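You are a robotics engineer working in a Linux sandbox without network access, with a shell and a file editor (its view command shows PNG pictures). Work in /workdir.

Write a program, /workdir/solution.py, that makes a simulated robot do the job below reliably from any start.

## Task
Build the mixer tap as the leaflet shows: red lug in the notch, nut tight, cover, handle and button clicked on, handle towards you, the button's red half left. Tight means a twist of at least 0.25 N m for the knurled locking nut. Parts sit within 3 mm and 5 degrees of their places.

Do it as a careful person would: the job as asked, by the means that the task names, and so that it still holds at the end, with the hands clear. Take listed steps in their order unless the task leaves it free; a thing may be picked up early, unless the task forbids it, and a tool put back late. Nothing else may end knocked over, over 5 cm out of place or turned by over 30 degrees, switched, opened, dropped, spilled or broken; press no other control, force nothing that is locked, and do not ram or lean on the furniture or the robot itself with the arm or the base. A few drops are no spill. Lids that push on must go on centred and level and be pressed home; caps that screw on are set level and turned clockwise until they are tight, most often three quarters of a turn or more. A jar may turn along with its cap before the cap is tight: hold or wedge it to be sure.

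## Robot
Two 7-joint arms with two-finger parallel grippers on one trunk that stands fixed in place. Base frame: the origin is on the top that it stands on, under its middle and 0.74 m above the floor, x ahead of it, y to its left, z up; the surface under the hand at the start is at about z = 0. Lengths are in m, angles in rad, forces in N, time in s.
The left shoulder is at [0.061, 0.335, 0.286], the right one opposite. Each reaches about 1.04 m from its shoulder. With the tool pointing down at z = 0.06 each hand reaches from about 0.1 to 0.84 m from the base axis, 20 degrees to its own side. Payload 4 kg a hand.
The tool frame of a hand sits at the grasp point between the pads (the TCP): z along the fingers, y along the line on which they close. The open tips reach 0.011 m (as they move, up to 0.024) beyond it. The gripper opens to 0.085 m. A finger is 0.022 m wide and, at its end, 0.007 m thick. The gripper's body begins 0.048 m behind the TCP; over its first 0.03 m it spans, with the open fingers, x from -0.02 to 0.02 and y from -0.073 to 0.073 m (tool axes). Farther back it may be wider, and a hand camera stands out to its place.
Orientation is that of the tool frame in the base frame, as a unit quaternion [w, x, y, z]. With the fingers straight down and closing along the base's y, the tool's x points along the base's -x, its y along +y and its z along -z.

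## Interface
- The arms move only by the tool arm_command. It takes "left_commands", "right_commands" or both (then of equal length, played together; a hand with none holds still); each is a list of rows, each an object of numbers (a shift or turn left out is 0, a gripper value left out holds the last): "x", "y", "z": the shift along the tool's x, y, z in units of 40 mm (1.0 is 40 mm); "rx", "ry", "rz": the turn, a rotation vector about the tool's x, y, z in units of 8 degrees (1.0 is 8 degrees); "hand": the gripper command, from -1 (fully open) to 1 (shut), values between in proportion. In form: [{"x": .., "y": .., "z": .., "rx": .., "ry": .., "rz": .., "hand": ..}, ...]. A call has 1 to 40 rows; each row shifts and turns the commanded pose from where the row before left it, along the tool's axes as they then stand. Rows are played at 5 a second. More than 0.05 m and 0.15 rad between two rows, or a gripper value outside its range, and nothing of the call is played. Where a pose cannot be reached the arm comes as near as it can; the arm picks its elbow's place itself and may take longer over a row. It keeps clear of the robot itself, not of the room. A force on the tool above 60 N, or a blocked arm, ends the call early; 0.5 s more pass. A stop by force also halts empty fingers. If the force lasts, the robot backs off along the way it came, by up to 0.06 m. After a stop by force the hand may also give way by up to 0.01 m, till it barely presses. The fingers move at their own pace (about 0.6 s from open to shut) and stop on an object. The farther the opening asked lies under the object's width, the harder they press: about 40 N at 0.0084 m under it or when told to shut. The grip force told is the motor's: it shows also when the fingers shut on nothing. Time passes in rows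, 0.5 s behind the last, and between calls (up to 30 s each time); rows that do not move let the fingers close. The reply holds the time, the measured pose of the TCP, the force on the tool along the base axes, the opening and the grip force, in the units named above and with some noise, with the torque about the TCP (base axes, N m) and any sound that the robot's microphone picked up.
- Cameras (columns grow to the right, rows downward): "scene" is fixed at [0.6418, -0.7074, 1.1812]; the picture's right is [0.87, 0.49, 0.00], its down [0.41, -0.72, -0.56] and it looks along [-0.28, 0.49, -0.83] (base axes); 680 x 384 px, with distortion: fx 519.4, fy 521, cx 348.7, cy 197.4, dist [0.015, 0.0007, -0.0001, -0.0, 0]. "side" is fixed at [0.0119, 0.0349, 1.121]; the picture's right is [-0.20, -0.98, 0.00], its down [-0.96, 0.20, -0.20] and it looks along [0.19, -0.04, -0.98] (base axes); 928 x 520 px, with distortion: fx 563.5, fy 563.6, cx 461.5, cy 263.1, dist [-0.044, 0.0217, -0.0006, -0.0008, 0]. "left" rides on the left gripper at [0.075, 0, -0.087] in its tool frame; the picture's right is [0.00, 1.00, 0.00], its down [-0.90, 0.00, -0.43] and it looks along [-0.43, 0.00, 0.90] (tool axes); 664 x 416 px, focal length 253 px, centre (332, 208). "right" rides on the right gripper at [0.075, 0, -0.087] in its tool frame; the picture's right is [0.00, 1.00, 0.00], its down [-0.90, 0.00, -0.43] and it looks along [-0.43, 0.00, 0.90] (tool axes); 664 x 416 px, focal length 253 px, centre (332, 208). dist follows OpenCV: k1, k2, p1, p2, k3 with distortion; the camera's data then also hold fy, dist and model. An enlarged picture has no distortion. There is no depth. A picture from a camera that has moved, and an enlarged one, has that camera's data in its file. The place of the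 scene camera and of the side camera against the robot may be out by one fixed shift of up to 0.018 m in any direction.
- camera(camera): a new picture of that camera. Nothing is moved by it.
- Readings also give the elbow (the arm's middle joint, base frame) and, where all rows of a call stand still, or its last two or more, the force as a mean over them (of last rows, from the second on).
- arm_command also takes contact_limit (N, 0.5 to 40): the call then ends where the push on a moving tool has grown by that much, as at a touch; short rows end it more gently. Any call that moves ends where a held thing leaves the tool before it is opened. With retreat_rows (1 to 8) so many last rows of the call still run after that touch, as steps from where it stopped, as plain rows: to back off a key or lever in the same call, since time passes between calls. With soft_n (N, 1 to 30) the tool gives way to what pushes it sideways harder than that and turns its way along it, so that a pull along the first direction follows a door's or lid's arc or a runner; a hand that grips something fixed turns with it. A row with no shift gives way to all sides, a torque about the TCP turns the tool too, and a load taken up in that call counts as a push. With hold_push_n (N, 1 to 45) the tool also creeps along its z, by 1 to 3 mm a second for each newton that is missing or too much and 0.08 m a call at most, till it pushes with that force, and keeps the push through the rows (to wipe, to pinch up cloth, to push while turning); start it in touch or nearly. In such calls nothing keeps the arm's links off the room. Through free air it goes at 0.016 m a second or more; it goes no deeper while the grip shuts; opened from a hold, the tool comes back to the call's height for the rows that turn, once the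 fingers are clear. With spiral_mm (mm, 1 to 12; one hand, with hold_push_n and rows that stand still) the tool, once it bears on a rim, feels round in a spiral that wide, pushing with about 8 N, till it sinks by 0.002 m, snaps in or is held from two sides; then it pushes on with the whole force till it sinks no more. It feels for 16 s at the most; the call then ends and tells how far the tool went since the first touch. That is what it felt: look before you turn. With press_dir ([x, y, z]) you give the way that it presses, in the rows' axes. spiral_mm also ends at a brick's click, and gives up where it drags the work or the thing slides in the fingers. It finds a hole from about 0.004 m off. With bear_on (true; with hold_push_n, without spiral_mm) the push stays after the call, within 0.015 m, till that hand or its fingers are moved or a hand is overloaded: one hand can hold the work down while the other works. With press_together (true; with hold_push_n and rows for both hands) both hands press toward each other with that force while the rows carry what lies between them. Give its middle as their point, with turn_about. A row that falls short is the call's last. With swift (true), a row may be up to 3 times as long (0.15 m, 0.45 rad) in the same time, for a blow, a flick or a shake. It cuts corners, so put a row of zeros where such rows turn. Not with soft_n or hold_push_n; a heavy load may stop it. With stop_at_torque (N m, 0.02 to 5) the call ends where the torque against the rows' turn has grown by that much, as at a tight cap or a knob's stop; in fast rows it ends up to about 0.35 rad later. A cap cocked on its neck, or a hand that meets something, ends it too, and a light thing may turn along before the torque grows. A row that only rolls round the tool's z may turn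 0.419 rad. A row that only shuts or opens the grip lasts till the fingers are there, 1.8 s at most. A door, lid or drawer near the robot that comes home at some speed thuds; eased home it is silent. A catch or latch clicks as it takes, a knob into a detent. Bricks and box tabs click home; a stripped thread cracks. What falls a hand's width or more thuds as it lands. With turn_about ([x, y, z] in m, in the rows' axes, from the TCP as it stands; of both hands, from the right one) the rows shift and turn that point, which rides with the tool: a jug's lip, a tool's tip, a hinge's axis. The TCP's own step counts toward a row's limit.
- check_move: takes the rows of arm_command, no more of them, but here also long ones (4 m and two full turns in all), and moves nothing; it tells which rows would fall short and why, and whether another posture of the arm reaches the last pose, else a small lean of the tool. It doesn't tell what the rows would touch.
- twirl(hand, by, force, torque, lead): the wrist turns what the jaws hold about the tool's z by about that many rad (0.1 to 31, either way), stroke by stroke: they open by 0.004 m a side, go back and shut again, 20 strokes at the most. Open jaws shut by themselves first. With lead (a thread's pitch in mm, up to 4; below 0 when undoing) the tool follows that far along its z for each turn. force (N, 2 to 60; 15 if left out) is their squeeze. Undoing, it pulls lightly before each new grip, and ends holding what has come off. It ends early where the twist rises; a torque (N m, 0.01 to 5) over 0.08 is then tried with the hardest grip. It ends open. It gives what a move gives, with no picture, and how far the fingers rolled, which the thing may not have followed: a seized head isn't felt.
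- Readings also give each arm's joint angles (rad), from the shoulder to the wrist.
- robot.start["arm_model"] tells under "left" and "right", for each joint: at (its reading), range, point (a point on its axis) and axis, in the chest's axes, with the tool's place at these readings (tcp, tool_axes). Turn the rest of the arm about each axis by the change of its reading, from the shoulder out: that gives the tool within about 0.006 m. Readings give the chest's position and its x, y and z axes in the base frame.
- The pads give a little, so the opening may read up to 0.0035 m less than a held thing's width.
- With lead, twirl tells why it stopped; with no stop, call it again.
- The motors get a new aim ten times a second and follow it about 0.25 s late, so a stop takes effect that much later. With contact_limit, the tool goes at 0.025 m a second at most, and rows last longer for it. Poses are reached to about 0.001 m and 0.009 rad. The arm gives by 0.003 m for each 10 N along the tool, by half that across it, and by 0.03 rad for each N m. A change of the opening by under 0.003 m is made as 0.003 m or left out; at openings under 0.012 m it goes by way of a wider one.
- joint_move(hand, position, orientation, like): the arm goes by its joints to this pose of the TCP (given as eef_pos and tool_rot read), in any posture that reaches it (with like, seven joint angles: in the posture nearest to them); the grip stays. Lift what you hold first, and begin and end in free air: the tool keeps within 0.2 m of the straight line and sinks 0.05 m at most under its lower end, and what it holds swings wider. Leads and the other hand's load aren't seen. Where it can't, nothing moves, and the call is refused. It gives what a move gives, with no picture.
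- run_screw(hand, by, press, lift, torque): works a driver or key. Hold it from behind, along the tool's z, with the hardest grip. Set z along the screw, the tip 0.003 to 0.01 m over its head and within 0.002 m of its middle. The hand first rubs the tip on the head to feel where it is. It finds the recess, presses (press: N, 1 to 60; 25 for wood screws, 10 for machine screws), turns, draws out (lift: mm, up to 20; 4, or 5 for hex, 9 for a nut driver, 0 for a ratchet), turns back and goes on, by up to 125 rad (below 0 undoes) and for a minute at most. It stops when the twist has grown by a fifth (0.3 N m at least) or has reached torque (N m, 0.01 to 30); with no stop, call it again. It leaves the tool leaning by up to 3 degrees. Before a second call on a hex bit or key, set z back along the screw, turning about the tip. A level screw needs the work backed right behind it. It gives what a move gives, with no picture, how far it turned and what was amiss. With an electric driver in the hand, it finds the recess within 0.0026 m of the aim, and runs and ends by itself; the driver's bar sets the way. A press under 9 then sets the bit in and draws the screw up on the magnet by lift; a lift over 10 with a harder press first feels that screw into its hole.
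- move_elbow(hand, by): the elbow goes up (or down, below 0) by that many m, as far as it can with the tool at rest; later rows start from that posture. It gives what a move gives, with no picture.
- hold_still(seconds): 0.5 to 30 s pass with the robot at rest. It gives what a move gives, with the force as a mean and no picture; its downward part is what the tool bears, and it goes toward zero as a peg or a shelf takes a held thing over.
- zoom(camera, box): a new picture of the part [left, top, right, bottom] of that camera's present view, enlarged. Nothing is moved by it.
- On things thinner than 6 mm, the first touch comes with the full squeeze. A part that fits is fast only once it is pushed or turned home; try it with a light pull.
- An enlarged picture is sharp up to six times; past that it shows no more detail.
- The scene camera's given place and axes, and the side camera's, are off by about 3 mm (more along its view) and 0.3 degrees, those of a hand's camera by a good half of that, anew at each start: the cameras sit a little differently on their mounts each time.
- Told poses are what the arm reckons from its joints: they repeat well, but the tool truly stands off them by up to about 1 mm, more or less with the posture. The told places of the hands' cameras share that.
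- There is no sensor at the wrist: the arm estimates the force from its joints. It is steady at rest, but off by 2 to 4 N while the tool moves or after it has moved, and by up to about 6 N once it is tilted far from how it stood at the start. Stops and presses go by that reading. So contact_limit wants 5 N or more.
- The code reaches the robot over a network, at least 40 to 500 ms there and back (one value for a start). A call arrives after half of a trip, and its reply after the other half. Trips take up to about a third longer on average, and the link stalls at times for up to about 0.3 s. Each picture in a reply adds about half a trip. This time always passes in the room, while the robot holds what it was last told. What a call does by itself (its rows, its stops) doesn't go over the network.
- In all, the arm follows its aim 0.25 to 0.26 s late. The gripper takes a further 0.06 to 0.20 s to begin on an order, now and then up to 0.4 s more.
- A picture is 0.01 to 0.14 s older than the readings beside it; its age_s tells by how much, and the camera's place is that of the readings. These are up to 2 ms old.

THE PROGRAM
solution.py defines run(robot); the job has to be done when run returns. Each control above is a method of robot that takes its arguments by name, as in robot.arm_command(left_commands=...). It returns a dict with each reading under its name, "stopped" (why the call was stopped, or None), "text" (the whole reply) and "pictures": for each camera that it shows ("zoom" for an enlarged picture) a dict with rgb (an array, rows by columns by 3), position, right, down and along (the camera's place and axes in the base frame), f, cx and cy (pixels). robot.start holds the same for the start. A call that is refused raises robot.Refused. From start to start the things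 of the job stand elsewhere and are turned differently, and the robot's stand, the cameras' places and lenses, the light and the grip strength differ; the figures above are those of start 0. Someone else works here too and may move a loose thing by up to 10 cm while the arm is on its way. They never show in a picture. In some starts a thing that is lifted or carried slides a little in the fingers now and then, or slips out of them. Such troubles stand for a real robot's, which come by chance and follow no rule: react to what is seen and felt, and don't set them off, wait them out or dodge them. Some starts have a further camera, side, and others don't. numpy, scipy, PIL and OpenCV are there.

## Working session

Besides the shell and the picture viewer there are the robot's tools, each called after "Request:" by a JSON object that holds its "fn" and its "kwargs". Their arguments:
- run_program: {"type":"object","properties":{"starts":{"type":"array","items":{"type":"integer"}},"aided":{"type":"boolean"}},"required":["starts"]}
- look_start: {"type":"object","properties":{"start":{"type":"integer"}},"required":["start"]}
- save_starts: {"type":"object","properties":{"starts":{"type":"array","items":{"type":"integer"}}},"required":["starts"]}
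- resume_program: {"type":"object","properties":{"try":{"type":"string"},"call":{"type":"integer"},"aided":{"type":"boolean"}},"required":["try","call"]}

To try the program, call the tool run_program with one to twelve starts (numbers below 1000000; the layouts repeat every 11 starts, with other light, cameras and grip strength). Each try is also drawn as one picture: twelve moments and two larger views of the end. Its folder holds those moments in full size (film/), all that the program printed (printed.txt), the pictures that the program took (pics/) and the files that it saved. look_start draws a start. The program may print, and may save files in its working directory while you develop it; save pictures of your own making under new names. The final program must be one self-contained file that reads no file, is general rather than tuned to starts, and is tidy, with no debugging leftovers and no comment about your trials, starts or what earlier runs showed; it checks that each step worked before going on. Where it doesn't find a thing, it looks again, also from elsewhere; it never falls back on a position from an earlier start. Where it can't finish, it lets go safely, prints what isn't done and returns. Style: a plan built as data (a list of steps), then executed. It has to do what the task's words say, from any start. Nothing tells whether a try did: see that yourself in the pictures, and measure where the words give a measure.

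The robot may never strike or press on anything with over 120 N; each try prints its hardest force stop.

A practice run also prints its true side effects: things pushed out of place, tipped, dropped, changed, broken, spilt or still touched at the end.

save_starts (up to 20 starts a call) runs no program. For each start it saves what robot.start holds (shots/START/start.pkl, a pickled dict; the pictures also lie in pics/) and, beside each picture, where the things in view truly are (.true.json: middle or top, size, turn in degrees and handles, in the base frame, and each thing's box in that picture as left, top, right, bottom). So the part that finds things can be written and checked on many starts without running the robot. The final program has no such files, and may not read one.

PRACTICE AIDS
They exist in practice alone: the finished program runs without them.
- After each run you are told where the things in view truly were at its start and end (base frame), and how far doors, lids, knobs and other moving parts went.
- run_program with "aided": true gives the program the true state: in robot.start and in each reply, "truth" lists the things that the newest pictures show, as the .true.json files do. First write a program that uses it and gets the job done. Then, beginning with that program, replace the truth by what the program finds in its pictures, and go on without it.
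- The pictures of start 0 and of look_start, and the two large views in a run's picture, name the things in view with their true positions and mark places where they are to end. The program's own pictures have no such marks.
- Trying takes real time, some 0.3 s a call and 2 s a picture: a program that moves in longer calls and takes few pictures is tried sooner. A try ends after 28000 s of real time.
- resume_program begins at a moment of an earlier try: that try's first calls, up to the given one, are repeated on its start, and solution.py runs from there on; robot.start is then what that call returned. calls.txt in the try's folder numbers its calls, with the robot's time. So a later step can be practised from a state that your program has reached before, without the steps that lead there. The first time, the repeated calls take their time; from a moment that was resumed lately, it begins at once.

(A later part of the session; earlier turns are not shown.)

View /workdir/runs/085_start417/film.png

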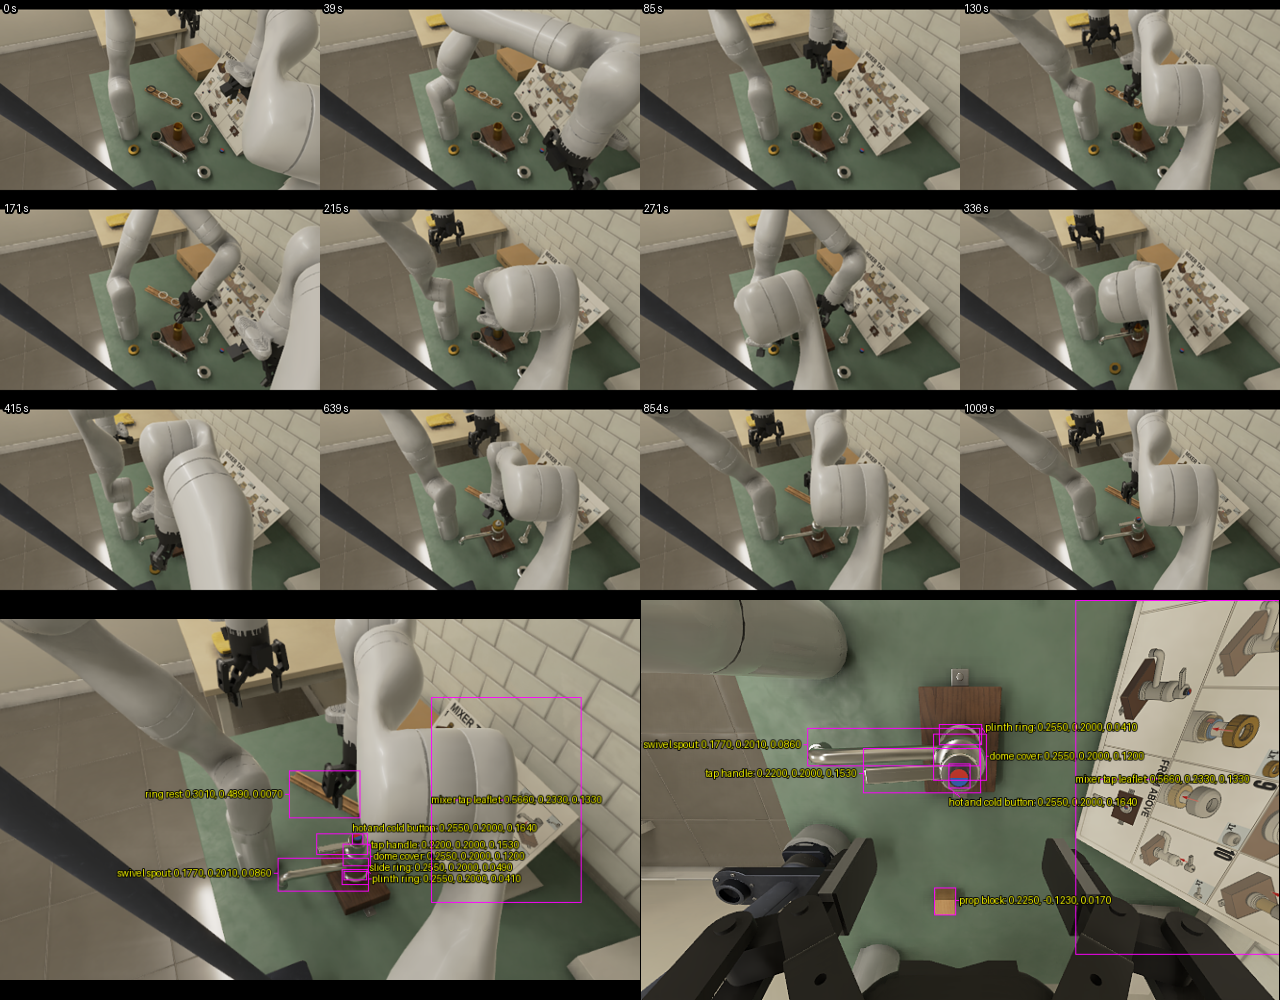

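```bash
cd /workdir && md5sum solution.py runs/084_start400/solution.py runs/085_start417/solution.py && for r in runs/08[45]_start*; do echo "$(basename $r): $(tr '\n' '|' < $r/printed.txt)"; done
```

```text
eaa3ee725fa5cab5afb0df6379051967  solution.py
eaa3ee725fa5cab5afb0df6379051967  runs/084_start400/solution.py
eaa3ee725fa5cab5afb0df6379051967  runs/085_start417/solution.py
084_start400: The tap is built.|
084_start401: The tap is built.|
084_start402: The tap is built.|
084_start403: The tap is built.|
084_start404: The tap is built.|
084_start405: The tap is built.|
084_start406: The tap is built.|
084_start407: cartridge in, its red lug in the notch: the part slipped out of the fingers|The tap is built.|
084_start408: The tap is built.|
085_start409: The tap is built.|
085_start410: The tap is built.|
085_start411: The tap is built.|
085_start412: The tap is built.|
085_start413: The tap is built.|
085_start414: plinth ring on the gasket: the part slipped out of the fingers|cartridge in, its red lug in the notch: the part slipped out of the fingers|The tap is built.|
085_start415: The tap is built.|
085_start416: The tap is built.|
085_start417: cartridge in, its red lug in the notch: the part slipped out of the fingers|nut tight: the part slipped out of the fingers|The tap is built.|
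```

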